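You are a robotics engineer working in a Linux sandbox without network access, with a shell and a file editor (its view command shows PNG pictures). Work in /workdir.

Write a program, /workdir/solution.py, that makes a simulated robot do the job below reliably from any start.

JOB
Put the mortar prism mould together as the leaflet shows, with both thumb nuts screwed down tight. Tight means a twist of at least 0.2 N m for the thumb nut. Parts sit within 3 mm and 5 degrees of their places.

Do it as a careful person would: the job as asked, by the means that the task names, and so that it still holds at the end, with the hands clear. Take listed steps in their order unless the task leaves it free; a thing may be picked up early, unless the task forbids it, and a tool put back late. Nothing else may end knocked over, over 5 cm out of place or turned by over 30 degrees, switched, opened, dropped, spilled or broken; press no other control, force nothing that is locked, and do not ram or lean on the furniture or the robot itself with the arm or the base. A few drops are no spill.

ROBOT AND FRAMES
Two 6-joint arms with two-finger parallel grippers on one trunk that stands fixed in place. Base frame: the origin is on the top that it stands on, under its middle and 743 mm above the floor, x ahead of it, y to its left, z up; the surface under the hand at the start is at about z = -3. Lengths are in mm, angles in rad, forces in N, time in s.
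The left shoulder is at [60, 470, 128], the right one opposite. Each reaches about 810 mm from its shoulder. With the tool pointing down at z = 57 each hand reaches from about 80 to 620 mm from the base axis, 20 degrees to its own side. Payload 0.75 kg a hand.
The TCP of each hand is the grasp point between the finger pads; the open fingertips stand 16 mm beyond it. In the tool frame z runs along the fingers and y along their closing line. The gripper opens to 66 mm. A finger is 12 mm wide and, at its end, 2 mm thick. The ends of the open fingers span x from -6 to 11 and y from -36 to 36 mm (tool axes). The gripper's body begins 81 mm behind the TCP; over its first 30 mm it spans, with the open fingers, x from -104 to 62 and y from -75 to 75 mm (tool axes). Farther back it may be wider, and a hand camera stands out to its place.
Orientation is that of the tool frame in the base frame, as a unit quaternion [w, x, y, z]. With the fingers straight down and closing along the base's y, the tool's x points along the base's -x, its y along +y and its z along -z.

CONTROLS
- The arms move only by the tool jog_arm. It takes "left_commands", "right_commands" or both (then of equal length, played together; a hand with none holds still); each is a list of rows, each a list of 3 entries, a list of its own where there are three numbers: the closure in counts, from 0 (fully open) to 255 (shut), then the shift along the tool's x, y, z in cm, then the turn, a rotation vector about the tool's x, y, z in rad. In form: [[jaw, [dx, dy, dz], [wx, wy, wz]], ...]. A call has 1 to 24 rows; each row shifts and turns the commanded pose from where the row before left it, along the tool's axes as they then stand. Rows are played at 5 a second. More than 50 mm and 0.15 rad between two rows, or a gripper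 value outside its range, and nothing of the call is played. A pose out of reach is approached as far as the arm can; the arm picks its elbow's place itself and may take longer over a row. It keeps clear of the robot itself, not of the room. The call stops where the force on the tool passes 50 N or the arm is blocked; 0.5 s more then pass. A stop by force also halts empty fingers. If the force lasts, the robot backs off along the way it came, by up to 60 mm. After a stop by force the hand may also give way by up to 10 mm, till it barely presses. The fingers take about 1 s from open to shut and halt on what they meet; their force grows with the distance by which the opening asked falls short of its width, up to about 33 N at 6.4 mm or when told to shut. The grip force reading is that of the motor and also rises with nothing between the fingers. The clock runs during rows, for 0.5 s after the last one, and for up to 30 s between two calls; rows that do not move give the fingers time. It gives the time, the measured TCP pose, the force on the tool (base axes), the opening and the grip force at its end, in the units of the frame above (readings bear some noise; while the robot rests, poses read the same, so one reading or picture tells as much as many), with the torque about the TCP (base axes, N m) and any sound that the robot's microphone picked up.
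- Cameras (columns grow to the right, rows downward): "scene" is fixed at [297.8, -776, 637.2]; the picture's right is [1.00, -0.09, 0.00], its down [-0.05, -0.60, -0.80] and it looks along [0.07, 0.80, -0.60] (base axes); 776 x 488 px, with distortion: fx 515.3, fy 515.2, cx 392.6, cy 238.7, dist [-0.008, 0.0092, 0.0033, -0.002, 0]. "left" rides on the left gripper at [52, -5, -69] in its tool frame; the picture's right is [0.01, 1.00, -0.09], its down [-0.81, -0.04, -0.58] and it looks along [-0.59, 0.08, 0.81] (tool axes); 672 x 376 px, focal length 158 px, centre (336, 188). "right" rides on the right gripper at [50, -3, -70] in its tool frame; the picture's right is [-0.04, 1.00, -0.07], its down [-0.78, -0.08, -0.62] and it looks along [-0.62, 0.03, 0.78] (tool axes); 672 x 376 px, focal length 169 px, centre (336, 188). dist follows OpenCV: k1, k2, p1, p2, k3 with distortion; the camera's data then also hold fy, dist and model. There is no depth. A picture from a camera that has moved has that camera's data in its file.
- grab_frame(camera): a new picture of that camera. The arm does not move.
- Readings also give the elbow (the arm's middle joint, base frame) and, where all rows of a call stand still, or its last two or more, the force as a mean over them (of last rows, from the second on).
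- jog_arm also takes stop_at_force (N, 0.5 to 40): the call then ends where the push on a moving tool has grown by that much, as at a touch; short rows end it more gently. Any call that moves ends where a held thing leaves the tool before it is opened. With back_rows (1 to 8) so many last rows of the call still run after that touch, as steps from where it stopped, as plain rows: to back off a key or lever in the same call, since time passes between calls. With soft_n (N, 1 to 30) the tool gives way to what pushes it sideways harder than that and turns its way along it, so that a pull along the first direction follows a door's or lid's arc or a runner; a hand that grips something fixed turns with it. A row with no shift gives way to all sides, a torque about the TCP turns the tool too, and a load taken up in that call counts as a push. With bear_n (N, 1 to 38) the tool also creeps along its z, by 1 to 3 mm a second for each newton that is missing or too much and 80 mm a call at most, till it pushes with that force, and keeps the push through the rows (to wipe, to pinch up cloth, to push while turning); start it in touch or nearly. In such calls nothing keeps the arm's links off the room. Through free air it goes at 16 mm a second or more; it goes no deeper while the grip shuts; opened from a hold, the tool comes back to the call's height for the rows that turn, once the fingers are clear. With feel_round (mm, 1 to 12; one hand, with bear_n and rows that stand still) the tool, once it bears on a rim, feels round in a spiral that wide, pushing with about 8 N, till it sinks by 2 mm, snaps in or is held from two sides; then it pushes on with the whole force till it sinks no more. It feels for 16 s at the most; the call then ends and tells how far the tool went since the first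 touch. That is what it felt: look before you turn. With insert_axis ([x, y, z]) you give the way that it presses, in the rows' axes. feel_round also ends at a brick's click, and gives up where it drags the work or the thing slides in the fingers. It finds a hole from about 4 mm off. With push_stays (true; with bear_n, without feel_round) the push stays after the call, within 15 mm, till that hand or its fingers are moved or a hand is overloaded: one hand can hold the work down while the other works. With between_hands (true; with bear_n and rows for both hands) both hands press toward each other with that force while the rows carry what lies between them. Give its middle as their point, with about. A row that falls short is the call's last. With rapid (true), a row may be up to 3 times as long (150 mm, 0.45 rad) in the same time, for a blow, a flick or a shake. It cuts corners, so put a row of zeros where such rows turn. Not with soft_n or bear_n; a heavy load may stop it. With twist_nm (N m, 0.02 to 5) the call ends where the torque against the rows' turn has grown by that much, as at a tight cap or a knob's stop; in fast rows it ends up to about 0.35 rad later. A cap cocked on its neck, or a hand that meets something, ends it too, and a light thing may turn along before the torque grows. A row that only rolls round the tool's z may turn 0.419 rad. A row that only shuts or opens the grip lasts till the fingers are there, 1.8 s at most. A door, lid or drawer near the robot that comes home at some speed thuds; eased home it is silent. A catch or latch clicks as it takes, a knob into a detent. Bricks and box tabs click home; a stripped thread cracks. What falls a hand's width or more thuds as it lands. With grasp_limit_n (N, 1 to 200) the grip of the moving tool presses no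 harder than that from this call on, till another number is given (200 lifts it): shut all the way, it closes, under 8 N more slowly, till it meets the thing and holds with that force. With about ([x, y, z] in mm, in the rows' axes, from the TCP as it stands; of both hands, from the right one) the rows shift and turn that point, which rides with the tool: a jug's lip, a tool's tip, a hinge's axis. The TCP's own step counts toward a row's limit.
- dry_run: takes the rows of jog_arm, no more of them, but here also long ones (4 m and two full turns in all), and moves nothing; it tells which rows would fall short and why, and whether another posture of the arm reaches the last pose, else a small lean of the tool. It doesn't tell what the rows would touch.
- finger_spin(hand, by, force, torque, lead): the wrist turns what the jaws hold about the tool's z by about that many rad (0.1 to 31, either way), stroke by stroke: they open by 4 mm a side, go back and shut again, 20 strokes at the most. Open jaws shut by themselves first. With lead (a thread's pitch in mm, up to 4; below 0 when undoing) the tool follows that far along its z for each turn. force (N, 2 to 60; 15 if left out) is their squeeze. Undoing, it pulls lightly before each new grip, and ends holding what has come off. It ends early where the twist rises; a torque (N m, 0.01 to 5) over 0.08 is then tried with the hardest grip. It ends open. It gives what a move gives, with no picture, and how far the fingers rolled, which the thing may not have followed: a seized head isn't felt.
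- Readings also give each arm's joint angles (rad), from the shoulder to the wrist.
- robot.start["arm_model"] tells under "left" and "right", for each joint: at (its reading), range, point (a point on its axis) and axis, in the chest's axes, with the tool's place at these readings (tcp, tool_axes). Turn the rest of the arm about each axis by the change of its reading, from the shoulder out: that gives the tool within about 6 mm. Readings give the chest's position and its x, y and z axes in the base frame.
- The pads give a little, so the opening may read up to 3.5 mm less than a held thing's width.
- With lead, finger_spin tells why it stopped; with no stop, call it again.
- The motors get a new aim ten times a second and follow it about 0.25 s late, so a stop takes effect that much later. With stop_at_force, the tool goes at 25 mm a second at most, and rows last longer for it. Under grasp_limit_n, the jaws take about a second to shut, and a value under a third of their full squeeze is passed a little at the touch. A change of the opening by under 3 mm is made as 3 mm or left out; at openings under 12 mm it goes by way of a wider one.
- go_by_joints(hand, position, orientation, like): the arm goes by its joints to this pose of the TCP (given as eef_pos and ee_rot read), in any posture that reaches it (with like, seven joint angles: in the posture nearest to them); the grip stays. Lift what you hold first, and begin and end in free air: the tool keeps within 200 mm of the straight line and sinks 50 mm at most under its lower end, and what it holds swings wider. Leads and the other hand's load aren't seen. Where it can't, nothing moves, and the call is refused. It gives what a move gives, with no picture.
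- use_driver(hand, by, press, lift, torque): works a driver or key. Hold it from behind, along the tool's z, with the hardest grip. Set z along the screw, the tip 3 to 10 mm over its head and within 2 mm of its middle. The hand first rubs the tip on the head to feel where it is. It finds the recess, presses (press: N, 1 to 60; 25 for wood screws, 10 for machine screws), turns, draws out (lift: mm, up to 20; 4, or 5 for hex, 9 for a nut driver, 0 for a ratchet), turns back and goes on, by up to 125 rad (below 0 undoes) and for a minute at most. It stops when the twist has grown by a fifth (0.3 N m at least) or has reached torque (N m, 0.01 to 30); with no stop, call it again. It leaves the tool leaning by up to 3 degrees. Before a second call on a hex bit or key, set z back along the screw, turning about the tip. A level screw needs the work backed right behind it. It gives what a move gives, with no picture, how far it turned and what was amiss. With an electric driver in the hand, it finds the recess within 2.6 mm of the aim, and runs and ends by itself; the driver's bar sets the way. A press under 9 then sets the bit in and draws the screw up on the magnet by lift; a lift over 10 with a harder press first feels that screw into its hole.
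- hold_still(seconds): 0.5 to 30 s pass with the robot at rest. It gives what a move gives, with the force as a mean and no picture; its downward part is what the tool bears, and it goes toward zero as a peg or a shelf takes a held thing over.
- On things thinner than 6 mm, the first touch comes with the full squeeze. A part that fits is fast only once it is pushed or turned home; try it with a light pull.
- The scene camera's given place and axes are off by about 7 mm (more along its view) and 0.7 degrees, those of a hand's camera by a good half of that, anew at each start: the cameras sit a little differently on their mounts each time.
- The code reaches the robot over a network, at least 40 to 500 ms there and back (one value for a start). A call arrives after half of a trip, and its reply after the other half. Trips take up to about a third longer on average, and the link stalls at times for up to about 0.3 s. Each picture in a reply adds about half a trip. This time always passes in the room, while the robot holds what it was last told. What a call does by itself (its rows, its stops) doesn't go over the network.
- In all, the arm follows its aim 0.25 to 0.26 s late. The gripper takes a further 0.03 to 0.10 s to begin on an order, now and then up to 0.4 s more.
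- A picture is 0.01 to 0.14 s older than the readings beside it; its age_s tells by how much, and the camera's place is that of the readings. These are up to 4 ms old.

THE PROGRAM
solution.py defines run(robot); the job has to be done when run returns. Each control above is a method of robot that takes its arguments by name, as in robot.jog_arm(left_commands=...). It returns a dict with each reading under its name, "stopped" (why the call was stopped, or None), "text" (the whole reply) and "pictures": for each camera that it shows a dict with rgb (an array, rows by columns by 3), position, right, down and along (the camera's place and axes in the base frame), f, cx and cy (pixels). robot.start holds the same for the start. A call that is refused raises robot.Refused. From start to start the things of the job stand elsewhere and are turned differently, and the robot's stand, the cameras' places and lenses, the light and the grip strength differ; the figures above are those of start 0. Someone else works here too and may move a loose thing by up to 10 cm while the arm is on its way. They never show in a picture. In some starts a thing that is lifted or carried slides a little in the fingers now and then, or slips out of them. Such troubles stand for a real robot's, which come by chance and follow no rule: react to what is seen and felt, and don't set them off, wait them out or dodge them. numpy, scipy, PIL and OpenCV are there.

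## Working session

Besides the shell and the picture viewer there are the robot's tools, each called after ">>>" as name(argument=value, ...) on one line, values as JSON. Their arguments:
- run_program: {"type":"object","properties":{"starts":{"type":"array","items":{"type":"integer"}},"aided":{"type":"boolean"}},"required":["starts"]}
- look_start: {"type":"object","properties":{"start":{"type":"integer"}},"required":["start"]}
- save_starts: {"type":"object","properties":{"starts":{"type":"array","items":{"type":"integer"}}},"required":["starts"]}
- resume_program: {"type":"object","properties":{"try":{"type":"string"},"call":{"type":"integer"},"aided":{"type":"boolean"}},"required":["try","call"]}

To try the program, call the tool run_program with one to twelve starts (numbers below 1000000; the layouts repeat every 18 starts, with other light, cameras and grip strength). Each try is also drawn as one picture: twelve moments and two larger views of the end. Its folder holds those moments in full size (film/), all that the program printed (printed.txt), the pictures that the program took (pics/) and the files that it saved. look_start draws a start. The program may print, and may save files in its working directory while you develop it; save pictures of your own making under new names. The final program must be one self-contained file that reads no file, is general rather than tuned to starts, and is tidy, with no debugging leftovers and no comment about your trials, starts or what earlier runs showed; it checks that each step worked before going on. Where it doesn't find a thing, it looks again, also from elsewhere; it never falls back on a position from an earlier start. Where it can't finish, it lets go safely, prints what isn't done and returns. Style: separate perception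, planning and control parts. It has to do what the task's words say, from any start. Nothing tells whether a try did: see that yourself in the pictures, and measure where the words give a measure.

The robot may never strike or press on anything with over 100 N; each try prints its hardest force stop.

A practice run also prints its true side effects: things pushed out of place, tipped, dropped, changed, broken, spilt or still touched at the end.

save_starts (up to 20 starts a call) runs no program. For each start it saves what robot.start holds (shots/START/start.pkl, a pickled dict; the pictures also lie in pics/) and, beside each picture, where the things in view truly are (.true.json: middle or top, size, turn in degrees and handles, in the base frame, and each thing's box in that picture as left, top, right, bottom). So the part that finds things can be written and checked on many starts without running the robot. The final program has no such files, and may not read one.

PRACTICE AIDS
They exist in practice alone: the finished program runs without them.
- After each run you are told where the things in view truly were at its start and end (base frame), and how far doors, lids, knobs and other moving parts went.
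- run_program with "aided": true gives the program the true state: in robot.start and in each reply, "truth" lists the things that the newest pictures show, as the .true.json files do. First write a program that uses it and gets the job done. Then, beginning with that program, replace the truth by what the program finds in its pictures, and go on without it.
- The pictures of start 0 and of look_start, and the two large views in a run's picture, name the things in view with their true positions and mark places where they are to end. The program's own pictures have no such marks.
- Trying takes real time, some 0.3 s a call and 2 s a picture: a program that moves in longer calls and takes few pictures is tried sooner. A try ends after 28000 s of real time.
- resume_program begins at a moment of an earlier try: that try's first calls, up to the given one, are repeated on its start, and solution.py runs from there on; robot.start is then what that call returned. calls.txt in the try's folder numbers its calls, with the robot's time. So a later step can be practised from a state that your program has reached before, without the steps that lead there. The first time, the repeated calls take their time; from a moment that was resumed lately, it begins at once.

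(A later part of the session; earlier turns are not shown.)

```bash
cd /workdir/dev; cat src/70_job.py
```

```text
# ======================================================================================
# The job
# ======================================================================================

MOST_TROUBLES = 25
MOST_MISSES = 3                                        # before a part is set down and taken anew
HOME = {PLATE: 3.2, DIVIDER: 7.0, NUT: 11.0}           # a part that rests less high over its seat is in it
TIGHT = 0.26                                           # N m beyond the wrist's friction


def is_tight(torques):
    """The readings scatter: it takes two that are high enough, or one that is well so."""
    return sum(int(torque > TIGHT) + int(torque > 1.3 * TIGHT) for torque in torques) > 1


class Job:
    def __init__(self, robot):
        self.robot = robot  # DEV
        self.arms = {side: Arm(robot, side) for side in ("left", "right")}
        self.scene = Scene()
        self.planner = Planner(self.scene, {side: arm.model for side, arm in self.arms.items()})
        self.arm = self.arms["left"]         # the one at work
        self.move = None                     # by which it holds its load
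        self.misses = 0                      # how often that load didn't go in
        self.finger_sightings = []

    # ---- getting about

    def travel(self, arm, joints):
        others = [self.scene.hand(other.tool(), other.opening()) for other in self.arms.values() if other is not arm]
        for posture in self.planner.path(arm.model, arm.joints(), joints, arm.opening(), arm.load, others):
            arm.swing(posture)
            say('       swung', arm.side, posture, fmt(six(arm.tool())))  # DEV

    def park(self, arm):
        joints = arm.model.solve(shift(290, math.copysign(540, arm.model.shoulder[1]), 210) @ down())
        if joint_distance(arm.joints(), joints) > 40:
            self.travel(arm, joints)

    def use(self, side):
        """Get the other arm out of the way of this one."""
        for arm in self.arms.values():
            if arm.side != side:
                self.park(arm)
        self.arm = self.arms[side]
        return self.arm

    def over(self, tool):
        return before(tool, self.planner.headroom(self.arm.model, tool))

    def go_to(self, tool):
        self.arm.model.forget_drift()
        self.travel(self.arm, self.arm.model.joints_for(tool))

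    def rise(self, carefully):
        top = self.over(self.arm.tool())
        self.arm.lift(carefully)
        self.arm.slide(top)

    # ---- looking

    def picture_of(self, target, height, yaw, aside=0.0):
        """A picture of a place by the arm at work, in a list that is empty if it can't get there."""
        joints = self.planner.viewpoint(self.arm.model, np.array(target, float), height, yaw, aside)
        if joints is None:
            return []
        if not self.arm.load:
            self.arm.choose_opening(FULL_OPENING)
        self.travel(self.arm, joints)
        return [self.arm.picture()]

    def views_of(self, target, height, yaws):
        """Look at a place with the arm that holds something, or else the nearer one."""
        if not self.arm.load and abs(target[1]) > 40:
            self.use("left" if target[1] > 0 else "right")
        return [self.arm.view_of(picture) for yaw in yaws for picture in self.picture_of(target, height, yaw, 70)]

    def survey(self, variation):
        """Look over the whole bench with both hands; find the arms' errors and all things."""
        scene, pictures = self.scene, defaultdict(list)
        for (side, sign), (x, y, height, yaw) in itertools.product((("left", 1), ("right", -1)), SURVEY):
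            pictures[self.use(side)] += self.picture_of((x, sign * y, 0), height + 30 * abs(variation), sign * yaw + variation / 2)
        self.finger_sightings = self.finger_sightings or [fit_mount(arm.model, pictures[arm], arm.opening()) for arm in pictures]
        views = [arm.view_of(picture) for arm in pictures for picture in pictures[arm]]
        scene.establish(views, self.finger_sightings)
        self.hunt(views, np.mean([part.middle() for part in scene.parts if not part.held] or [(300, 0, 0)], 0))

    def hunt(self, views, about):
        """Look for missing parts from ever more places, till all are found."""
        scene, places = self.scene, []
        for radius in (200, 300, 450, 800):
            if not scene.missing() or scene.base not in scene.parts:
                return
            for yaws in ((-1.5, 0.1), (0.8, -0.8), (-0.1, 1.5)):
                places.append(scene.least_seen(views, about, places))
                views += self.views_of(places[-1], 210, yaws)
            self.search(views, about, radius)
        if scene.missing():
            scene.parts = [part for part in scene.parts if part.held]
            raise Trouble("a part isn't to be found")

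    def search(self, views, about, radius):
        scene = self.scene
        scene.review(views)
        if scene.base in scene.parts and scene.missing():
            for names, tumbled in (((PLATE, DIVIDER), False), ((PLATE, DIVIDER), True), ((NUT,), True)):
                scene.search(views, names, tumbled, partial(near_on_bench, about, radius))
            scene.review(views)
        for view in views[-4:]: note('around', view, scene)  # DEV

    def look_around(self, about, height=225):
        """Bring what is known up to date round a place."""
        about = np.r_[about[:2], 10]
        views = self.views_of(about, height, (-2.3, -0.8, 0.4, 1.9))
        self.search(views, about, 220)
        self.hunt(views, about)

    def see_load(self):
        """Look how the load lies in the hand now."""
        view, part = self.arm.look(), self.arm.load
        was = part.pose()  # DEV
        if part.name == DIVIDER and self.move.kind != EDGEWISE:
            self.misses += 2 * (abs(self.scene.follow_end(view, part, False)) > 6)
            self.scene.refit([view], part)
        else:
            self.scene.follow_slide(view, part)
        note('load', view, self.scene, '%.2f' % agreement([view], part, self.scene.parts), fmt(difference(part.pose(), was)), self.arm.opening())  # DEV
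        return view

    def take_bearings(self, views):
        """Find how the hand stands to the mould."""
        base = self.scene.base
        base.place(base.parent, base.local(), PLAY[BASE])
        mark = self.scene.refit(views, base)
        note('bearings', views[-1], self.scene, '%.2f' % mark, fmt(base.error.value), fmt(self.arm.model.drift.value))  # DEV
        if mark < 0.3:
            raise Trouble("the base isn't where it was")

    # ---- handling

    def reach(self, move):
        """Bring the open fingers round a part, looking at it on the way."""
        arm, part, views = self.arms[move.side], move.part, []
        self.arm, self.move = arm, move
        arm.choose_opening(approach_opening(part, move.kind))
        start = self.over(part.pose() @ move.grasp)
        self.go_to(self.planner.outlook(arm.model, start, part) if part.name == DIVIDER and not is_rolled(start) else start)
        for height, across, within in ((34, 3.0, 4.0), (0, 0.9, 1.5)):
            views.append(arm.look())
            if part.fitted:
                self.take_bearings(views)
            mark = self.scene.refit(views, part)
            note('pick', views[-1], self.scene, '%.2f' % mark, fmt(part.error.value), fmt(arm.model.drift.value))  # DEV
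            if mark < SEEN:
                raise Trouble(f"the {part.name} isn't where it was")
            goal = before(part.pose() @ move.grasp, height)
            if is_rolled(goal) or (height and norm((goal - arm.tool())[:2, 3]) > 12):
                arm.slide(goal, 5.0)
            if arm.settle(goal, across=across, within=within) > 7:
                raise Trouble(f"the fingers don't get down to the {part.name}")

    def grip(self, part):
        self.arm.set_opening(0)
        if not self.has_hold(part):
            raise Trouble(f"the fingers missed the {part.name}")

    def has_hold(self, part):
        return abs(self.arm.opening() - grip_width(part, self.move.kind)) < 3.7

    def take(self, move):
        part = move.part
        self.reach(move)
        self.grip(part)
        say('   closed', self.arm.opening(), grip_width(part, move.kind), fmt(difference(part.pose() @ move.grasp, self.arm.tool())))  # DEV
        offset = difference(inverse(self.arm.tool()) @ part.pose() @ move.grasp, np.eye(4))
        self.arm.load, self.misses = part, 0
        part.place(self.arm.model, twist(offset * (1, 0, 1, 0, 1, 0)) @ inverse(move.grasp), IN_HAND)

    def pick(self, move):
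        arm = self.use(move.side)
        move.part.tries += 1
        self.take(move)
        move.part.tries = 0
        arm.drag(self.planner.drawn_in(arm.model, arm.tool(), move.part))
        self.rise(16 if move.part.name == DIVIDER else 8)
        self.see_load()

    def draw_out(self, part):
        """A part that the fingers can't get round is drawn into the open under their tips, and then looked for."""
        self.scene.parts.remove(part)
        side, tool, way = self.planner.way_out(part)
        say('DRAW OUT', part.name, self.robot.n, side, tool[:3, 3], way[:3, 3])  # DEV
        arm = self.use(side)
        arm.choose_opening(3)
        self.go_to(self.over(tool))
        arm.settle(shift(z=-10) @ tool, across=2.0)
        arm.slide(way @ arm.tool(), 5.0)
        self.rise(6)
        self.look_around(arm.tool()[:3, 3])

    def hand_over(self):
        """A part that was picked up lying goes to the other hand, which can stand it up."""
        giver, part, held, bench = self.arm, self.arm.load, self.move, self.scene.bench
        self.misses += 1
        joints, move = self.planner.meeting(giver.model, part)
        say('MEET', self.robot.n, joints, fmt(six(giver.model.tool(joints))), move.kind, move.grasp[:3, 3])  # DEV
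        self.travel(giver, joints)
        self.see_load()
        in_hand = part.pose()
        part.place(bench, inverse(bench.pose()) @ giver.tool() @ in_hand, LOOSE)
        try:
            self.take(move)
        except Trouble:
            part.place(giver.model, in_hand, IN_HAND)
            self.arm, self.move = giver, held
            self.withdraw(self.arms[move.side])
            raise
        self.misses = MOST_MISSES
        self.withdraw(giver)
        self.see_load()

    def withdraw(self, arm):
        """Take a hand away from the part that the other one holds."""
        arm.load = None
        arm.set_opening(arm.opening() + 8)
        arm.slide(arm.tool() @ shift(z=-LOW_HOVER), 6.0)
        self.park(arm)

    def lower(self, place):
        """Tells whether the load came to rest in the place."""
        home = HOME[self.arm.load.name] if place.entry else 10.0
        return self.arm.insert(place_pose(place), self.arm.load.pose(), place.entry, home) < home

    def lower_into_grooves(self, place):
        """An end that catches tips the divider in the fingers. That isn't felt, so the camera looks for it."""
        arm, part = self.arm, self.arm.load
        for depth in (4, 10, math.inf):
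            left = arm.insert(place_pose(place), part.pose(), place.entry, HOME[DIVIDER], depth, guided=depth > 10)
            if left < HOME[DIVIDER]:
                return True
            if drop := self.scene.follow_end(arm.look(), part, True):
                part.place(arm.model, part.pose() @ shift(math.copysign(1.7, drop * part.pose()[0, 0])), SIDEWAYS)
            if drop or left > place.entry - depth:
                return False

    def put(self, place):
        """Lower the load into a place, and keep hold of it."""
        arm, part = self.arm, self.arm.load
        self.go_to(self.over(place_pose(place) @ inverse(part.pose())))
        for heights in ((22, 8), (8,), (8,)):
            views = []
            for height in heights:
                arm.settle(shift(z=place.entry + height) @ place_pose(place), part.pose(), across=2.0, within=0.3 * height)
                views.append(self.see_load())
                if place.parent is self.scene.base:
                    self.take_bearings(views)
            if self.lower_into_grooves(place) if part.name == DIVIDER and place.entry else self.lower(place):
                say('   inserted %.1f' % arm.miss(place_pose(place), part.pose())[0])  # DEV
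                return
            say('   not inserted %.1f' % arm.miss(place_pose(place), part.pose())[0])  # DEV
            arm.lift(place_pose(place)[2, 3] + place.entry + 6 - carry(arm.tool(), part.outline())[:, 2].min(), part.pose())
            self.misses += 1
            if self.misses >= MOST_MISSES or not place.entry:
                break
        raise Trouble(f"the {part.name} doesn't go into its place")

    def release(self, place):
        """Count the load as standing in a place from now on."""
        part, self.arm.load = self.arm.load, None
        height = (self.arm.tool() @ part.pose() - place_pose(place))[2, 3] * (part.name == NUT and place.entry > 0)
        part.place(place.parent, shift(z=height) @ place.local, FLAT)
        self.scene.register(part)

    def let_go(self, part):
        """Open the fingers, rise, and see that the part stays where it is."""
        scene, seat = self.scene, part.seat
        self.arm.set_opening(approach_opening(part, self.move.kind))
        self.rise(6)
        view = self.arm.look()
        if part.fitted:
            self.take_bearings([view])
        mark = agreement([view], part, scene.parts) if part.fitted else scene.refit([view], part)
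        say('   left %.2f' % mark, fmt(part.error.value), truth_of(self, part))  # DEV
        scene.register(part)
        if mark < SEEN or part.seat != seat:
            raise Trouble(f"the {part.name} didn't stay where it was put")

    def turn_nut(self, start, end, stride, friction):
        """One stroke. It ends where the nut holds against it, and then gives the torques of the last strides."""
        torques = []
        for angle in np.linspace(start, end, 1 + math.ceil((end - start) / stride))[1:]:
            torque = self.arm.roll(angle) - friction
            say('     turn %.1f torque %.2f' % (angle, torque), self.arm.reading[self.arm.side + '_eef_pos'], self.arm.reading[self.arm.side + '_ft_force'], self.arm.opening())  # DEV
            torques = (torques + [torque]) * bool(torque > TIGHT / 2)
            if len(torques) > 2 or is_tight(torques):
                break
        return torques

    def screw(self, nut):
        """Turn the nut between the fingers down its stud, stroke by stroke, till it is tight.

        Near the end the strides are short, since pads that slip for long walk off the head.
        """
        arm, seat = self.arm, seats(self.scene.base, NUT)[nut.seat]
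        attitude, start, end = self.planner.stroke(arm.model, nut)
        rubbing = 0.5 * math.sin(lean(attitude))           # N m with which leaning pads rub on the head
        say('   stroke', start, end, 'tilt %.1f' % (180 - lean(attitude) / DEG))  # DEV
        over_wall = carry(self.scene.base.matrix(), (0, 0, WALL_HEIGHT))[2] + 15.5
        frictions, unseen, stalls = [], math.inf, 0
        for turned in np.arange(0, 12 * 2 * math.pi, end - start):
            arm.set_opening(approach_opening(nut) - 5)
            if (sag := over_wall - arm.tool()[2, 3]) > 0:
                arm.lift(sag)
            frictions.append(arm.roll(start))
            if unseen > 4:
                self.take_bearings([arm.look()])
                unseen = 0.0
                say('     height %.1f' % height_over(nut, seat), truth_of(self, nut))  # DEV
            height = np.clip(height_over(nut, seat), 0, 8)
            head = carry(place_pose(seat), (0, 0, height + nut.size * (NUT_TOP + HEAD_BOTTOM) / 2))
            arm.settle(shift(*head) @ attitude, shift(z=9 - 0.7 * height), across=0.7)
            self.grip(nut)
            if turned < 10:
                arm.bear_down()
            say('     over wall %.1f' % (arm.tool()[2, 3] - over_wall))  # DEV
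            torques = self.turn_nut(start, end, 3.0 if height > 3.5 and turned < 20 else 0.25, np.median(frictions) + rubbing)
            unseen, stalls = unseen + end - start, (stalls + 1) * bool(torques)
            if height < 4 and (is_tight(torques) or stalls > 4):
                nut.tight = True
                return
            if stalls > 4:
                break
        raise Trouble("the thumb nut doesn't get tight")

    # ---- the order of the work

    def first_move(self, part, goals):
        """The cheapest way to begin with a part, if need be by standing it up: its cost and moves."""
        planner, place = self.planner, resting_place(part)
        holds = planner.holds(part, place)
        if part.name != NUT and not holds:
            return planner.easiest(part, place, EDGEWISE)
        return planner.route(part, holds, goals) if goals else planner.easiest(part, place)

    def fetch(self, name):
        """Pick up that loose part of this name which has the easiest way to a seat, or else what blocks the seats."""
        scene = self.scene
        routes = [self.first_move(part, scene.free_seats(name)) for part in scene.loose(name)]
        if not any(moves for _, moves in routes):
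            routes += [self.first_move(part, []) for other in KIT for part in scene.loose(other)
                       if scene.base.distance(part.outline()).min() < 3]
        _, moves = min(routes, key=lambda route: route[0])
        part = moves[0].part if moves else scene.loose(name)[0]
        say('ROUTE', name, self.robot.n, part.middle(), [(m.side, m.kind, place_pose(m.place)[:3, 3].round()) for m in moves])  # DEV
        if moves and part.tries < MOST_MISSES:
            self.pick(moves[0])
        else:
            self.draw_out(part)

    def deliver(self, direct=True):
        """Take the load to its seat or to a stop on the way there; failing that, set it aside."""
        planner, (side, kind, part, grasp, origin) = self.planner, self.move
        slip, holds = part.pose() @ grasp, {(side, kind): (0.0, grasp)}
        direct = (direct and part.name == self.undone()[0] and self.misses < MOST_MISSES
                  and norm(slip[:3, 3]) < 18 and norm(rotation_vector(slip)) < 15 * DEG)
        moves = (planner.route(part, holds, self.scene.free_seats(part.name), direct)[1]
                 or planner.route(part, holds, planner.rests(part, 40))[1])
        if not moves and kind != EDGEWISE:
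            raise Trouble(f"there is no place for the {part.name}")
        place = moves[0].place if moves else origin
        say('DELIVER', part.name, self.robot.n, [(m.side, m.kind, place_pose(m.place)[:3, 3].round()) for m in moves])  # DEV
        self.put(place)
        self.release(place)
        if part.name == NUT and part.fitted:
            self.screw(part)
        self.let_go(part)

    def tighten(self, nut):
        _, moves = self.planner.easiest(nut, Place(nut.parent, nut.local(), STUD_TOP))
        if not moves:
            raise Trouble("no hand can reach the thumb nut")
        self.use(moves[0].side)
        self.reach(moves[0])
        self.screw(nut)
        self.let_go(nut)

    def slack_nuts(self):
        return [nut for nut in self.scene.named(NUT) if nut.fitted and not nut.tight]

    def undone(self):
        """The parts that aren't yet as the leaflet shows, in its order."""
        return [name for name, count in KIT.items()
                for _ in range(count - sum(part.fitted and (part.tight or name != NUT) for part in self.scene.named(name)))]

    def step(self):
        if self.arm.load and self.move.kind == EDGEWISE and self.misses < MOST_MISSES:
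            self.hand_over()
        elif self.arm.load:
            self.deliver()
        elif self.undone()[0] == NUT and self.slack_nuts():
            self.tighten(self.slack_nuts()[0])
        else:
            self.fetch(self.undone()[0])

    def back_off(self, keep_load):
        """After trouble, get the hand clear; a load that isn't kept is set down right there. Gives that place."""
        arm, place = self.arm, self.arm.tool()[:3, 3]
        load, arm.load = arm.load, None
        self.scene.parts = [part for part in self.scene.parts if part is not load]
        arm.play([arm.joints() + arm.idle_lead] * 5)
        if load and self.has_hold(load) and keep_load:
            arm.load = load
            self.scene.parts.append(load)
        elif load and self.has_hold(load):
            arm.model.strength -= 0.5 * (arm.model.burden(arm.joints(), load.weight) > -0.5)
            height = carry(arm.tool(), load.outline())[:, 2].min() - self.scene.bench.height.value[0]
            arm.settle(shift(z=-height) @ arm.tool(), across=5.0)
        if not arm.load and arm.jaw == SHUT and arm.opening() > 3:
            arm.set_opening(arm.opening() + 12)
        if place[2] < 110:
            self.rise(6)
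        return place

    def work(self):
        """Go on step by step, and look again after each trouble. Tells whether the job is done."""
        troubles, in_a_row = 0, 0
        for _ in range(200):
            try:
                if in_a_row and self.scene.base in self.scene.parts:
                    self.look_around(self.back_off(in_a_row < 2))
                in_a_row = 0
                save(self, 'step')  # DEV
                if self.scene.base not in self.scene.parts:
                    self.survey(math.sin(2.0 * troubles))
                    report(self)  # DEV
                elif self.undone():
                    self.step()
                else:
                    self.look_around(self.scene.base.middle(), 250)
                    if not self.undone():
                        return True
            except Trouble as trouble:
                print(f"Trouble: {trouble}.")
                say('TROUBLE', self.robot.n, trouble); report(self)  # DEV
                troubles, in_a_row = troubles + 1, in_a_row + 1
                self.planner.variation = troubles
                if troubles > MOST_TROUBLES:
                    break
        return False

    def stand_back(self):
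        """Set down what is still held, and take both hands away."""
        steps = [partial(self.back_off, True), partial(self.deliver, False)] * bool(self.arm.load) + [partial(self.back_off, False)]
        for step in steps + [partial(self.park, arm) for arm in self.arms.values()]:
            try:
                step()
            except Trouble as trouble:
                print(f"Trouble: {trouble}.")


def run(robot):
    job = Job(robot)
    done = job.work()
    job.stand_back()
    print("The mould is put together." if done else "Not done: " + ", ".join(job.undone() or ["the last check"]) + ".")
```

```bash
cd /workdir/dev; cat bench.py; echo ------; cat lib.py; echo ------; cat t18.py; echo -----; cat cb.py; cat devhooks.py devrun.py; cat sum.sh brief.sh
```

```text
exec(open('/workdir/dev/lib.py').read())
import multiprocessing as mp
cv2.setNumThreads(1)
def say(*a): pass
def survey_data(run):
    f='/tmp/sv_%s.pkl'%run
    if not os.path.exists(f):
        st,log=load(run); pics=defaultdict(list); truth={}
        for n,k,r in log[:45]:
            if n=='grab_frame' and k['camera']!='scene': pics[k['camera']].append(r['pictures'][k['camera']])
            for t in r.get('truth',[]): truth[(t['name'],tuple(np.round(np.array(t['centre'])/4)))]=t
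        me={}
        for s in pics:
            m=ArmModel(st,s); fit_mount(m,pics[s],66.0); me[s]=m.mount_error.value
        pickle.dump((st,dict(pics),list(truth.values()),me),open(f,'wb'))
    return pickle.load(open(f,'rb'))
def setup(run):
    st,pics,truth,me=survey_data(run); views=[]; fs=[]; models={}
    for s in pics:
        m=models[s]=ArmModel(st,s); m.mount_error.value=me[s].copy()
        v=View(m,dict(pics[s][0],rgb=np.mean([p['rgb'] for p in pics[s]],0)),66.0); v.clear[3:-3,3:-3]=True
        fs.append((v,Part("fingers", Unknown(1, 1), m, np.eye(4), np.ones(6), fingers_shape(66.0))))
        for p in pics[s]: m.forget_drift(.5); views.append(View(m,p,66.0))
    return views,fs,models,truth
def one(run):
    views,fs,models,truth=setup(run); sc=Scene(); t=time.time()
    try: sc.establish(views,fs)
    except Trouble as e: return run+' '+str(e)
    E=[]
    for p in sc.parts:
        c=carry(p.matrix(), {BASE: (0, 0, 2), PLATE: (-8.6, 0, 20)}.get(p.name, p.shape.middle))
        E.append(min([c-t['centre'] for t in truth if t['name'].endswith(p.name)]+[np.full(3,99.)],key=norm))
    E=np.array(E); med=np.median(E,0)
    va=[np.average([agreement([v],p,sc.parts) for p in sc.parts if p.name!=NUT],weights=[in_sight(v,p,sc.parts)*(v in near(views,p,12))+1e-9 for p in sc.parts if p.name!=NUT]) for v in views if sum(in_sight(v,p,sc.parts)*(v in near(views,p,12)) for p in sc.parts if p.name!=NUT)>100]
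    return '%-12s %2.0fs s%.3f miss %s off %s worst %.1f agree mean %.2f min %.2f | '%(run,time.time()-t,sc.size,[n[0] for n in sc.missing()],med,np.abs(E-med).max(),np.mean(va),min(va))+' '.join('%s %s'%(m.joint_error.value/DEG,(m.sag.value*1e3).round()) for m in models.values())
if __name__=='__main__':
    runs=sys.argv[1:] or ['017_start7','016_start7','015_start7','017_start2']+['013_start%d'%i for i in range(18,30)]
    with mp.Pool(2) as P:
        for l in P.imap(one,runs): print(l,flush=True)
------
import glob, pickle, sys, os
_src = ''.join(open(f).read() for f in sorted(glob.glob('/workdir/dev/src/*.py')))
exec(compile(_src, '/tmp/_lib.py', 'exec')); open('/tmp/_lib.py', 'w').write(_src)
np.set_printoptions(suppress=True, linewidth=220, precision=1)
_h = open('/workdir/dev/devhooks.py').read().replace("open('out.txt', 'w')", "sys.stdout"); exec(_h)
ArmModel.strength = 11.3; ArmModel.half_view = 1.15; Part.tries = 0
def load(run): return pickle.load(open('/workdir/runs/' + run + '/log.pkl', 'rb'))
class Replay:
    Refused = KeyError
    def __init__(s, run): s.start, s.log = load(run); s.n = 0; s.last = s.start
    def __getattr__(s, name):
        def call(**k):
            if name == 'grab_frame':
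                while s.log[s.n][0] != name: s.n += 1
            elif s.log[s.n][0] != name: return s.last
            s.last = s.log[s.n][2]; s.n += 1; return s.last
        return call
def restore(run, n, robot=None):
    class U(pickle.Unpickler):
        def persistent_load(s, k): return robot if k == 'robot' else FALLEN_SHAPES[DIVIDER] if k == 'fallen' else SHAPES[k[6:]] if k.startswith('shape:') else globals()[k]
    return U(open('/workdir/runs/%s/job_%04d.pkl' % (run, n), 'rb')).load()
def views_in(job, log, a, b):
    out = []
    for i in range(a, min(b, len(log))):
        n, k, r = log[i]
        if n == 'grab_frame' and k['camera'] != 'scene':
            side = k['camera']; m = job.arms[side].model; m.forget_drift(0.5)
            op = next(log[j][2][side + '_gripper_width'] for j in range(i, -1, -1) if side + '_gripper_width' in log[j][2])
            v = View(m, r['pictures'][side], op); v.n = i + 1; out.append(v)
    return out
def sheet(views, parts, crop=None, z=2):
    ims = [draw(v, parts, z=z) for v in views]
    if crop: ims = [im[crop[1] * z:crop[3] * z, crop[0] * z:crop[2] * z] for im in ims]
    ims += [ims[0] * 0] * (len(ims) % 2 * (len(ims) > 1))
    im = np.vstack([np.hstack(ims[i:i + 2]) for i in range(0, len(ims), 2)])
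    f = min(1, 1800 / im.shape[1]); cv2.imwrite('/tmp/a.png', cv2.resize(im, None, fx=f, fy=f, interpolation=cv2.INTER_AREA))
------
exec(open('bench.py').read().split("if __name__")[0])
run=sys.argv[1]
views,fs,models,truth=setup(run); sc=Scene()
def show(tag):
    print(tag,'s%.3f bench %.1f'%(sc.size,sc.bench.height.value[0]),' '.join('%s %s %s'%(m.joint_error.value/DEG,(m.sag.value*1e3).round(),m.mount_error.value[:3]) for m in models.values()))
    print('    ',' '.join('%.2f/%d'%(agreement([v],sc.base),in_sight(v,sc.base)) for v in views))
_c=Scene.calibrate
def c(self,vs,f): _c(self,vs,f); show('cal %d views %d parts'%(len(vs),len(self.parts)))
Scene.calibrate=c
sc.establish(views,fs)
sheet([views[i] for i in (1,4,10,11)],sc.parts,z=2)
-----
exec(open('bench.py').read().split("if __name__")[0])
RUNS=sorted(os.path.basename(d) for p in ('023','024','027','030','031') for d in glob.glob('/workdir/runs/%s_*'%p) if os.path.exists(d+'/log.pkl'))
def prep(run):
    f='/tmp/sp_%s.pkl'%run
    if not os.path.exists(f):
        views,fs,models,truth=setup(run); sc=Scene()
        sp=[(lambda b:b and b.pose())(sc.spot_base(v)) for v in views]
        r='023_start42' if run=='031_start114' else run
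        js=sorted(glob.glob('/workdir/runs/%s/job_*.pkl'%r))
        for j in js[1:]:
            s=restore(r,int(j[-8:-4])).scene
            if s.base in s.parts: break
        pickle.dump((sp,[(p.name,p.pose()) for p in s.parts if p.name!=NUT],s.size),open(f,'wb'))
    return pickle.load(open(f,'rb'))
if __name__=='__main__' and sys.argv[1:]==['prep']:
    with mp.Pool(2,maxtasksperchild=1) as P: print(len(P.map(prep,RUNS,1)))
def cal(sc,views,fs,reaches=(3,4,3,2,2,1.5),share=1.0):
    models = dict.fromkeys(view.model for view in views); parts=sc.parts
    for v in views: v.drift.spread=v.drift.spread*share
    unknowns = ([sc.scale, sc.bench.height] + [part.error for part in parts] + [view.drift for view in views] + [u for model in models for u in model.unknowns()])
    fit(fs + [(view, part) for part in parts for view in near(views, part, 20)], unknowns, sc.parts, reaches)
    for v in views: v.drift.spread=v.drift.spread/share
def zero(views):
    for v in views: v.drift.value[:]=0
def A(sc,views,fs): sc.calibrate(sc.find_base(views),fs); sc.recalibrate(views,fs)
def B(sc,views,fs): cal(sc,sc.find_base(views),fs,share=3); zero(views); cal(sc,views,fs,share=1)
def C(sc,views,fs): cal(sc,sc.find_base(views),fs,share=3); zero(views); cal(sc,views,fs,(8,6,4,3,2,1.5),share=2)
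def D(sc,views,fs): cal(sc,sc.find_base(views),fs,share=3); zero(views); cal(sc,views,fs,(8,6,4,3,2,1.5),share=1)
def E(sc,views,fs): cal(sc,sc.find_base(views),fs,share=2); zero(views); cal(sc,views,fs,(6,4,3,2,2,1.5),share=2)
def F(sc,views,fs): cal(sc,sc.find_base(views),fs,share=1); zero(views); cal(sc,views,fs,(8,6,4,3,2,1.5),share=1)
def score(run):
    sp,ref,size=prep(run); out=[]
    for name in sys.argv[1]:
        views,fs,models,truth=setup(run); sc=Scene()
        sc.spot_base=lambda v: None if sp[views.index(v)] is None else sc.new_part(BASE,sp[views.index(v)],FLAT)
        globals()[name](sc,views,fs)
        off=sc.base.pose()[:3,3]-ref[0][1][:3,3]
        parts=[sc.new_part(n,shift(*off)@p,UPRIGHT) for n,p in ref[1:]]
        a=[agreement(near(views,sc.fitted_to(views,p)),p,sc.parts,1.1,25) for p in parts]
        out.append((min(a),np.mean(a)))
    return out
if __name__=='__main__' and sys.argv[1]!='prep':
    with mp.Pool(2,maxtasksperchild=1) as P: R=np.array(P.map(score,RUNS,1))
    np.set_printoptions(precision=2)
    for r,x in zip(RUNS,R):
        if x[:,0].min()<0.62: print(r,x[:,0],x[:,1])
    np.set_printoptions(precision=3); print(R.mean(0).T)
# ---- development only ----
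import pickle, time, builtins
np.set_printoptions(suppress=True, linewidth=200, precision=2)
_out = open('out.txt', 'w')
def say(*a):
    builtins.print(*a, file=_out, flush=True)
def fmt(six):
    return '[' + ' '.join('%.1f' % v for v in six[:3]) + ' | ' + ' '.join('%.2f' % (v / DEG) for v in six[3:]) + ']'
def six(T): return np.r_[T[:3, 3], rotation_vector(T)]
def draw(view, parts, name=None, z=2):
    im = cv2.resize(np.ascontiguousarray(view.rgb[:, :, ::-1]).astype(np.uint8), None, fx=z, fy=z, interpolation=cv2.INTER_CUBIC)
    for part in parts:
        if part.held and part.parent is not view.model: continue
        _, px, n, tr = view.visible_edges(part, parts)
        if not len(px): continue
        o, c = view.find_edges(px, n, 2.5, part.shape.brass)
        for u, ok in zip(px, (abs(o) < .8) & (c > .3)):
            cv2.circle(im, tuple((((u + .5) * z - .5) * 16).round().astype(int)), 12, (0, 255, 0) if ok else (0, 0, 255), -1, cv2.LINE_AA, 4)
    if name: cv2.imwrite(name + '.jpg', im, [cv2.IMWRITE_JPEG_QUALITY, 90])
    return im
class Spy:
    def __init__(s, robot): s._r = robot; s.start = robot.start; s.Refused = robot.Refused; s.n = 0; s.log = []; s.t = 0; s.last = robot.start
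    def __getattr__(s, name):
        def call(**k):
            r = getattr(s._r, name)(**k); s.n += 1; s.last = r; s.t = r.get('t', s.t); s.log.append((name, k, r))
            extra = [l for l in r['text'].split('\n') if not l.startswith(('left_', 'right_', 'chest', 't:', 'taken', 'right joints', 'left joints', 'truth'))]
            if r['stopped'] or extra: say('   #%d' % s.n, name, r['stopped'], extra)
            return r
        return call
    def dump(s): pickle.dump((s.start, s.log), open('log.pkl', 'wb'))
_count = itertools.count()
def note(tag, view, scene, *a):
    n = next(_count); say('  [%03d]' % n, tag, *a); draw(view, scene.parts, 'v%03d_%s' % (n, tag))
def _truth(job):
    if 'truth' not in job.robot.start: return []
    return job.robot.grab_frame(camera='scene').get('truth', [])
def truth_of(job, part):
    T = [t for t in job.robot.last.get('truth', []) if t['name'].endswith(part.name)]
    if not T: return ''
    t = min(T, key=lambda t: norm(part.middle() - t['centre'])); return (t['centre'], t['yaw'], t['tilt'])
def report(job):
    for t in _truth(job):
        ps = [p for p in job.scene.parts if t['name'].endswith(p.name) and not p.held]
        d = min([norm(carry(p.matrix(), {BASE: (0, 0, 2), PLATE: (-8.6, 0, 20)}.get(p.name, p.shape.middle)) - t['centre']) for p in ps] + [999])
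        if d > 11 and t['name'] != 'leaflet': say('   truth differs %.0f' % d, t['name'], t['centre'], t['yaw'], t['tilt'])
class _P(pickle.Pickler):
    def persistent_id(s, o):
        if isinstance(o, type) and globals().get(o.__name__) is o and o.__module__ == Job.__module__: return o.__name__
        if isinstance(o, Spy): return 'robot'
        if isinstance(o, Shape):
            if o is FALLEN_SHAPES[DIVIDER]: return 'fallen'
            for k, v in SHAPES.items():
                if v is o: return 'shape:' + k
def save(job, tag):
    fs = job.finger_sightings; job.finger_sightings = []
    with open('job_%04d.pkl' % job.robot.n, 'wb') as f: _P(f).dump(job)
    job.finger_sightings = fs; say('SAVED', job.robot.n, 't=%.0f' % job.robot.t, 'real %.0f' % (time.time() - _t0))
def restore(path, robot):
    class U(pickle.Unpickler):
        def persistent_load(s, k): return robot if k == 'robot' else FALLEN_SHAPES[DIVIDER] if k == 'fallen' else SHAPES[k[6:]] if k.startswith('shape:') else globals()[k]
    return U(open(path, 'rb')).load()
_t0 = time.time(); RESUME = '/workdir/runs/027_start33/job_0090.pkl'; MOST_TROUBLES = 6
def run(robot):
    robot = Spy(robot); resume = robot.start['t'] > 1
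    try:
        job = restore(RESUME, robot) if resume else Job(robot)
        if resume:
            robot.n = int(RESUME[-8:-4])
            for a in job.arms.values(): a.model.__dict__.setdefault('strength', 11.3); a.model.__dict__.setdefault('half_view', 1.15)
            for p in job.scene.parts: p.__dict__.setdefault('tries', 0)
        done = job.work(); job.stand_back()
        say('END', done, job.undone(), robot.n, robot.t, 'real %.0f' % (time.time() - _t0)); print('END', done, job.undone())
    except Exception:
        import traceback; say(traceback.format_exc()); raise
    finally: robot.dump()
#!/bin/bash
for r in "$@"; do echo "== $r"; grep -E "ROUTE|TROUBLE|inserted|\] end|END|   left |stroke|closed" /workdir/runs/$r/out.txt | awk '/^ROUTE/{s=$0; gsub(/array\(\[[^]]*\]\)/,"",s); gsub(/\.[0-9]+/,"",s); gsub(/[ ,'"'"'()]+/," ",s); printf "\n%s:",substr(s,7); next} /\] end/{if ($3+0!=0) printf " E%s",$3; next} /not inserted/{printf " NOT%s",$3; next} /inserted/{printf " in%s",$2; next} /   left /{printf " L%s",$2; next} /stroke/{printf " S%.1f/t%s",$3-$2,$5; next} /closed/{next} {printf " <%s>",substr($0,1,90)}'; echo; done
#!/bin/bash
# brief.sh RUN [pattern]
grep -E "${2:-ROUTE|TROUBLE|inserted|closed|   left |END|differs|Error|height|stopped|sound|heard}" /workdir/runs/$1/out.txt | cut -c1-${3:-170}
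```

```bash
cd /workdir/dev; cp -r src keep/src_031 2>/dev/null; cat src/30_view.py | sed -n 150,298p
```

```text
        inside, outside = (part.shape.hides(carry(inverse(matrix), 3 * seen[keep] + step * normals @ np.eye(2, 3)), eye, 0)
                           for step in (-3, 3))
        normals[outside] *= -1
        return tuple(values[inside != outside] for values in edges)

    def find_edges(self, pixels, normals, reach, brass=False):
        """Look for an edge along each normal; gives its offset and how clear it is (0 to 1)."""
        steps = np.arange(-reach - 1, reach + 1.01, 0.5)
        line = pixels[:, None] + steps[:, None] * normals[:, None]
        aside = 0.8 * normals[:, None, ::-1] * (1, -1)
        profile = sum(cv2.remap(self.brass if brass else self.light, (line + k * aside).astype(np.float32), None,
                                cv2.INTER_CUBIC, borderMode=cv2.BORDER_REPLICATE) for k in (-1, 0, 1)) / 3
        fall = profile[:, :-2] - profile[:, 2:]
        slope = fall.clip(0) if brass else np.linalg.norm(fall, axis=2)
        gain = 330 if brass else 255 / GAMMA * profile[:, 2:-2].mean(2).clip(0.004) ** (1 / GAMMA - 1)
        before, here, after, steps = slope[:, :-2], slope[:, 1:-1], slope[:, 2:], steps[2:-2]
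        contrast = gain * here * ((here >= before) & (here > after) & self.lookup(self.clear, line[:, 2:-2]))
        best = (contrast / (contrast + 15) * np.exp(-0.5 * (steps / (0.6 * reach)) ** 2)).argmax(1)
        before, here, after, contrast = (a[np.arange(len(best)), best] for a in (before, here, after, contrast))
        peak = (0.25 * (before - after) / np.minimum(before - 2 * here + after, -1e-9)).clip(-0.3, 0.3)
        return steps[best] + peak, contrast ** 2 / (contrast ** 2 + 100)


def agreement(views, part, others=(), within=0.8, doubt=10.0):
    """The share of a part's edges in sight that the pictures show where they should be; less if they are few."""
    found, count = 0.0, doubt
    for view in views:
        _, pixels, normals, trust = view.visible_edges(part, others)
        if len(pixels):
            offsets, clearness = view.find_edges(pixels, normals, 2.5, part.shape.brass)
            found += (trust * clearness * (np.abs(offsets) < within * (1 + 0.5 * part.shape.brass))).sum()
            count += trust.sum()
    return found / count


def in_sight(view, part, others=()):
    """How much of a part's edges a picture can show."""
    return view.visible_edges(part, others)[3].sum()


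def novelty(views, part, others):
    """The share of a part's edges in sight that are not those of other parts."""
    new, count = 0.0, 1e-9
    for view in views:
        _, pixels, _, trust = view.visible_edges(part, others)
        new += trust[~view.lookup(view.explained(others), pixels)].sum()
        count += trust.sum()
    return new / count


def near(views, part, count=5):
    """The views that show much of a part from nearby, the best first."""
    distances = {view: norm(view.tool()[:3, 3] - part.middle()) for view in views}
    worths = {view: view.lookup(view.clear, view.pixels(part.outline())).mean() / (distance + 90) ** 2
              for view, distance in distances.items() if distance < 430}
    return sorted(filter(worths.get, worths), key=worths.get, reverse=True)[:count]


def slopes(function, unknowns, columns):
    """A function's value and its slopes by those of its unknowns that have columns, per unit of spread."""
    value, used, rates = function(), [], []
    for unknown in dict.fromkeys(unknowns):
        for index, column in enumerate(columns.get(unknown, ())):
            kept = unknown.value[index]
            unknown.value[index] += 1e-3 * unknown.spread[index]
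            rates.append((function() - value) / 1e-3)
            unknown.value[index] = kept
            used.append(column)
    return value, used, np.reshape(rates, (len(used),) + value.shape)


def fit(sightings, unknowns, others=(), reaches=(4, 3, 2, 2, 1.5)):
    """Adjust the unknowns till the parts' edges lie on those in the pictures.

    Sightings are pairs of a view and a part; the others may hide them. Each reach is one round
    of looking for edges that many pixels off. Gives the unknowns' covariance.
    """
    ends = np.cumsum([len(unknown.value) for unknown in unknowns])
    columns = {unknown: range(end - len(unknown.value), end) for unknown, end in zip(unknowns, ends)}
    for reach in reaches:
        cameras = {view: slopes(view.frames, view.unknowns(), columns) for view in {s[0] for s in sightings}}
        bodies = {part: slopes(part.matrix, part.unknowns(), columns) for part in {s[1] for s in sightings}}
        blocks = []
        for view, part in sightings:
            points, pixels, normals, trust = view.visible_edges(part, others)
            if len(points) < 4:
                continue
            offsets, clearness = view.find_edges(pixels, normals, reach, part.shape.brass)
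            (frames, view_columns, frame_rates), (body, part_columns, body_rates) = cameras[view], bodies[part]
            frame = frames[int(part.held)]
            seen = carry(frame @ body, points)
            pull = np.c_[normals, -(normals * seen[:, :2]).sum(1) / seen[:, 2]] * view.focal / seen[:, 2:]
            by_entry = (pull[:, :, None] * np.c_[points, np.ones(len(points))][:, None]).reshape(-1, 12)
            rates = np.concatenate([frame_rates[:, int(part.held)] @ body, frame @ body_rates])
            blocks.append((view_columns + part_columns, by_entry @ rates[:, :3].reshape(-1, 12).T,
                           offsets, trust * clearness / 0.5 ** 2, part.shape.brass))
        strain = np.concatenate([(u.value - u.expected) / u.spread for u in unknowns])
        step = np.zeros(ends[-1])
        for width in (0.8, 0.4, 0.3, 0.3):
            normal, right = np.eye(ends[-1]), -strain
            for used, rows, offsets, weights, brass in blocks:
                weights = weights / (1 + ((offsets - rows @ step[used]) / (width * reach)) ** 2) ** 2
                weighted = rows.T * weights
                if brass:                    # colour bleeds, so an outline that is wider all round tells little
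                    weighted -= np.outer(weighted.sum(1), weights) / (weights.sum() + 10)
                normal[np.ix_(used, used)] += weighted @ rows
                right[used] += weighted @ offsets
            step = np.linalg.solve(normal, right)
        for unknown in unknowns:
            unknown.value += step[columns[unknown]] * unknown.spread
    spread = np.concatenate([unknown.spread for unknown in unknowns])
    return inverse(normal) * np.outer(spread, spread)


def best_shift(view, parts, others, radius):
    """The shift in pixels at which some parts' edges best match the picture's."""
    shifts, marks = np.array(list(itertools.product(np.arange(-radius, radius + 1, 2), repeat=2))), 0
    for part in parts:
        _, pixels, normals, trust = view.visible_edges(part, others)
        marks += view.support(pixels + shifts[:, None], normals, part.shape.brass) @ trust
    return shifts[marks.argmax()]


def best_of(unknowns, guesses, improve, judge):
    """Improve each guess at the first unknown and keep the outcome that is judged best; gives its mark."""
    start, outcomes = [unknown.value.copy() for unknown in unknowns], []
    for guess in guesses:
        for unknown, value in zip(unknowns, [guess] + start[1:]):
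            unknown.value = np.array(value, float)
        improve()
        outcomes.append((judge(), [unknown.value for unknown in unknowns]))
    mark, values = max(outcomes, key=lambda outcome: outcome[0])
    for unknown, value in zip(unknowns, values):
        unknown.value = value
    return mark


def fit_mount(model, pictures, opening):
    """Find the camera's place on the hand from its fingers, which stay sharp in a blend of pictures."""
    blend = dict(pictures[0], rgb=np.mean([picture["rgb"] for picture in pictures], 0))
    view = View(model, blend, opening)
    view.clear[3:-3, 3:-3] = True
    fingers = Part("fingers", Unknown(1, 1), model, np.eye(4), np.ones(6), fingers_shape(opening))
    best_of([model.mount_error], itertools.product((-5, 0, 5), (-5, 0, 5), (-20, -10, 0, 10, 20), [0], [0], [0]),
            lambda: fit([(view, fingers)], [model.mount_error], (), (14, 10, 8, 5, 3, 2)),
            lambda: agreement([view], fingers, within=0.4))
    return view, fingers
```

```bash
cd /workdir/dev; ./sum.sh 031_start109 031_start117 031_start112
```

```text
== 031_start109

end plate 43 [ 252 -501 9] [ right 0 10 ]: in1.7 L0.87
end plate 92 [ 281 -374 9] [ right 1 30 ]: in-0.2 L0.91
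thumb nut 141 [539 70 1] [ left -60 right 0 ]: in-2.6 L0.78
thumb nut 188 [134 -72 15] [ right 0 ]: in9.6 S5.7/t0.6 L0.83
thumb nut 407 [283 18 10. ] [ right -90 right -60 right 0 ]: in1.9 L0.75
thumb nut 453 [153 -73 1] [ right -60 right 0 ]: in-3.5 L0.49
thumb nut 500 [ 480 -300 15] [ right 0 ]: in8.8 S5.7/t0.2 L0.78
divider 728 [262 60 18] [ right 0 20 ]: in0.1 L0.82
divider 789 [269 204 18 ] [ left 0 10 right 0 10 ]: in2.3 L0.78
divider 834 [145 11 9] [ right 0 10 ]: in-0.7 L0.71
divider 899 [278 156 18] [ left 0 10 right 0 20 ]: in1.4 L0.81
divider 943 [134 49. 9] [ right 0 20 ]: in-0.2 L0.80
divider 1003 [294 106 18] [ left 0 10 right 0 20 ]: E-13.0 NOT12.6 <TROUBLE 1048 the divider doesn't go into its place> NOT12.0 <TROUBLE 1089 the divider doesn't go into its place> E-2.25 NOT13.8 <TROUBLE 1131 the divider doesn't go into its place> NOT13.2 <TROUBLE 1168 the divider doesn't go into its place> NOT12.7 <TROUBLE 1209 the divider doesn't go into its place> NOT12.4 <TROUBLE 1248 the divider doesn't go into its place> NOT11.9 <TROUBLE 1288 the divider doesn't go into its place> E-12.0 NOT23.1 <END False ['divider'] 1325 1843.0 real 2038>
== 031_start117

end plate 43 [ 261 -387 13] [ right 0 10 ]: <TROUBLE 51 the end plate isn't where it was>
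end plate 64 [ 287 -480 13] [ right 0 10 ]: in0.7 L0.91
end plate 118 [ 257 -314 13] [ right 0 40 ]: in-0.0 L0.90
thumb nut 167 [396 86 4] [ left -60 left 0 ]: <TROUBLE 196 the left arm was stopped in row 1 (left hand): the held thing left the tool; t>
thumb nut 209 [490 237 5] [ left -60 right 0 ]: in-5.5 L0.38 <TROUBLE 253 the thumb nut didn't stay where it was put>
thumb nut 265 [111 -70 19] [ right 0 ]: in10.8 L0.78
thumb nut 306 [ 296 -216 50] [ right 0 ]: in11.0 L0.80
thumb nut 352 [ 296 -217 50] [ right 0 ]: <TROUBLE 368 the right arm was stopped in row 5 (right hand): the held thing left the tool;>
thumb nut 378 [ 372 -229 19] [ right 52 right 0 ]: in-1.6 L0.79
thumb nut 421 [ 249 -114 34] [ right 0 ]: in10.9 L0.82
thumb nut 466 [ 296 -216 50] [ right 0 ]: in10.5 S5.7/t0.3 L0.78
thumb nut 687 [166 306 3] [ left 90 right -60 left 0 ]: in-4.2 L0.72
thumb nut 732 [479 329 5] [ left -45 left 0 ]: in-7.7 L0.57
thumb nut 779 [462 417 19] [ left 0 ]: in9.3 S5.7/t0.2 L0.76
divider 1004 [217 276 20] [ left 0 30 ]: E4.75 E13.5 NOT14.9 in-7.6 L0.82
divider 1116 [222 127 21] [ left 0 -10 right 0 10 ]: <TROUBLE 1135 the left arm was stopped in row 5 (left hand): the held thing left the tool; >
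divider 1161 [225 143 16] [ left edgewise ]: <TROUBLE 1167 the fingers don't get down to the divider>
divider 1181 [225 228 20] [ left 0 20 right 0 10 ]: E3.25 in-3.4 L0.85
divider 1225 [132 -18 13] [ right 0 10 ]: E2.25 in-0.1 L0.89
divider 1286 [225 144 16] [ left edgewise ]: <TROUBLE 1299 the fingers don't get down to the divider> <END False ['divider', 'divider'] 1306 2213.0 real 2328>
== 031_start112
 <TROUBLE 103 a part isn't to be found> <TROUBLE 202 a part isn't to be found>
end plate 275 [ 369 -314 6] [ right 0 20 ]: in1.3 L0.88
end plate 325 [ 403 -188 6] [ right 1 20 ]: in0.2 L0.80
thumb nut 377 [509 364 0] [ left -60 left 0 ]: in-1.8 L0.32 <TROUBLE 427 the thumb nut didn't stay where it was put>
thumb nut 441 [410 197 12] [ left 0 ]: in6.2 S4.1/t0.3 L0.84
thumb nut 730 [469 163 -0] [ left -60 left 0 ]: in-0.6 L0.65
thumb nut 773 [194 99 25] [ left 0 ]: in5.6 S5.7/t0.3 L0.79
divider 951 [293 401 17] [ left 0 10 ]: E4.25 NOT31.7 E-6.5 NOT32.2 E5.0 NOT30.7 <TROUBLE 1030 the divider doesn't go into its place> in1.6 L0.83
divider 1067 [118 214 6] [ left 0 20 ]: in0.2 L0.87
divider 1123 [307 274 17] [ left 0 10 ]: E4.75 in-1.7 L0.89
divider 1178 [299. 359 17] [ left 0 10 ]: E3.75 E8.5 NOT27.7 E-7.25 NOT30.4 in-0.6 L0.76
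divider 1280 [303 317 17 ] [ left 0 20 ]: in-0.0 L0.77 <END True [] 1347 2582.7 real 2699>
```

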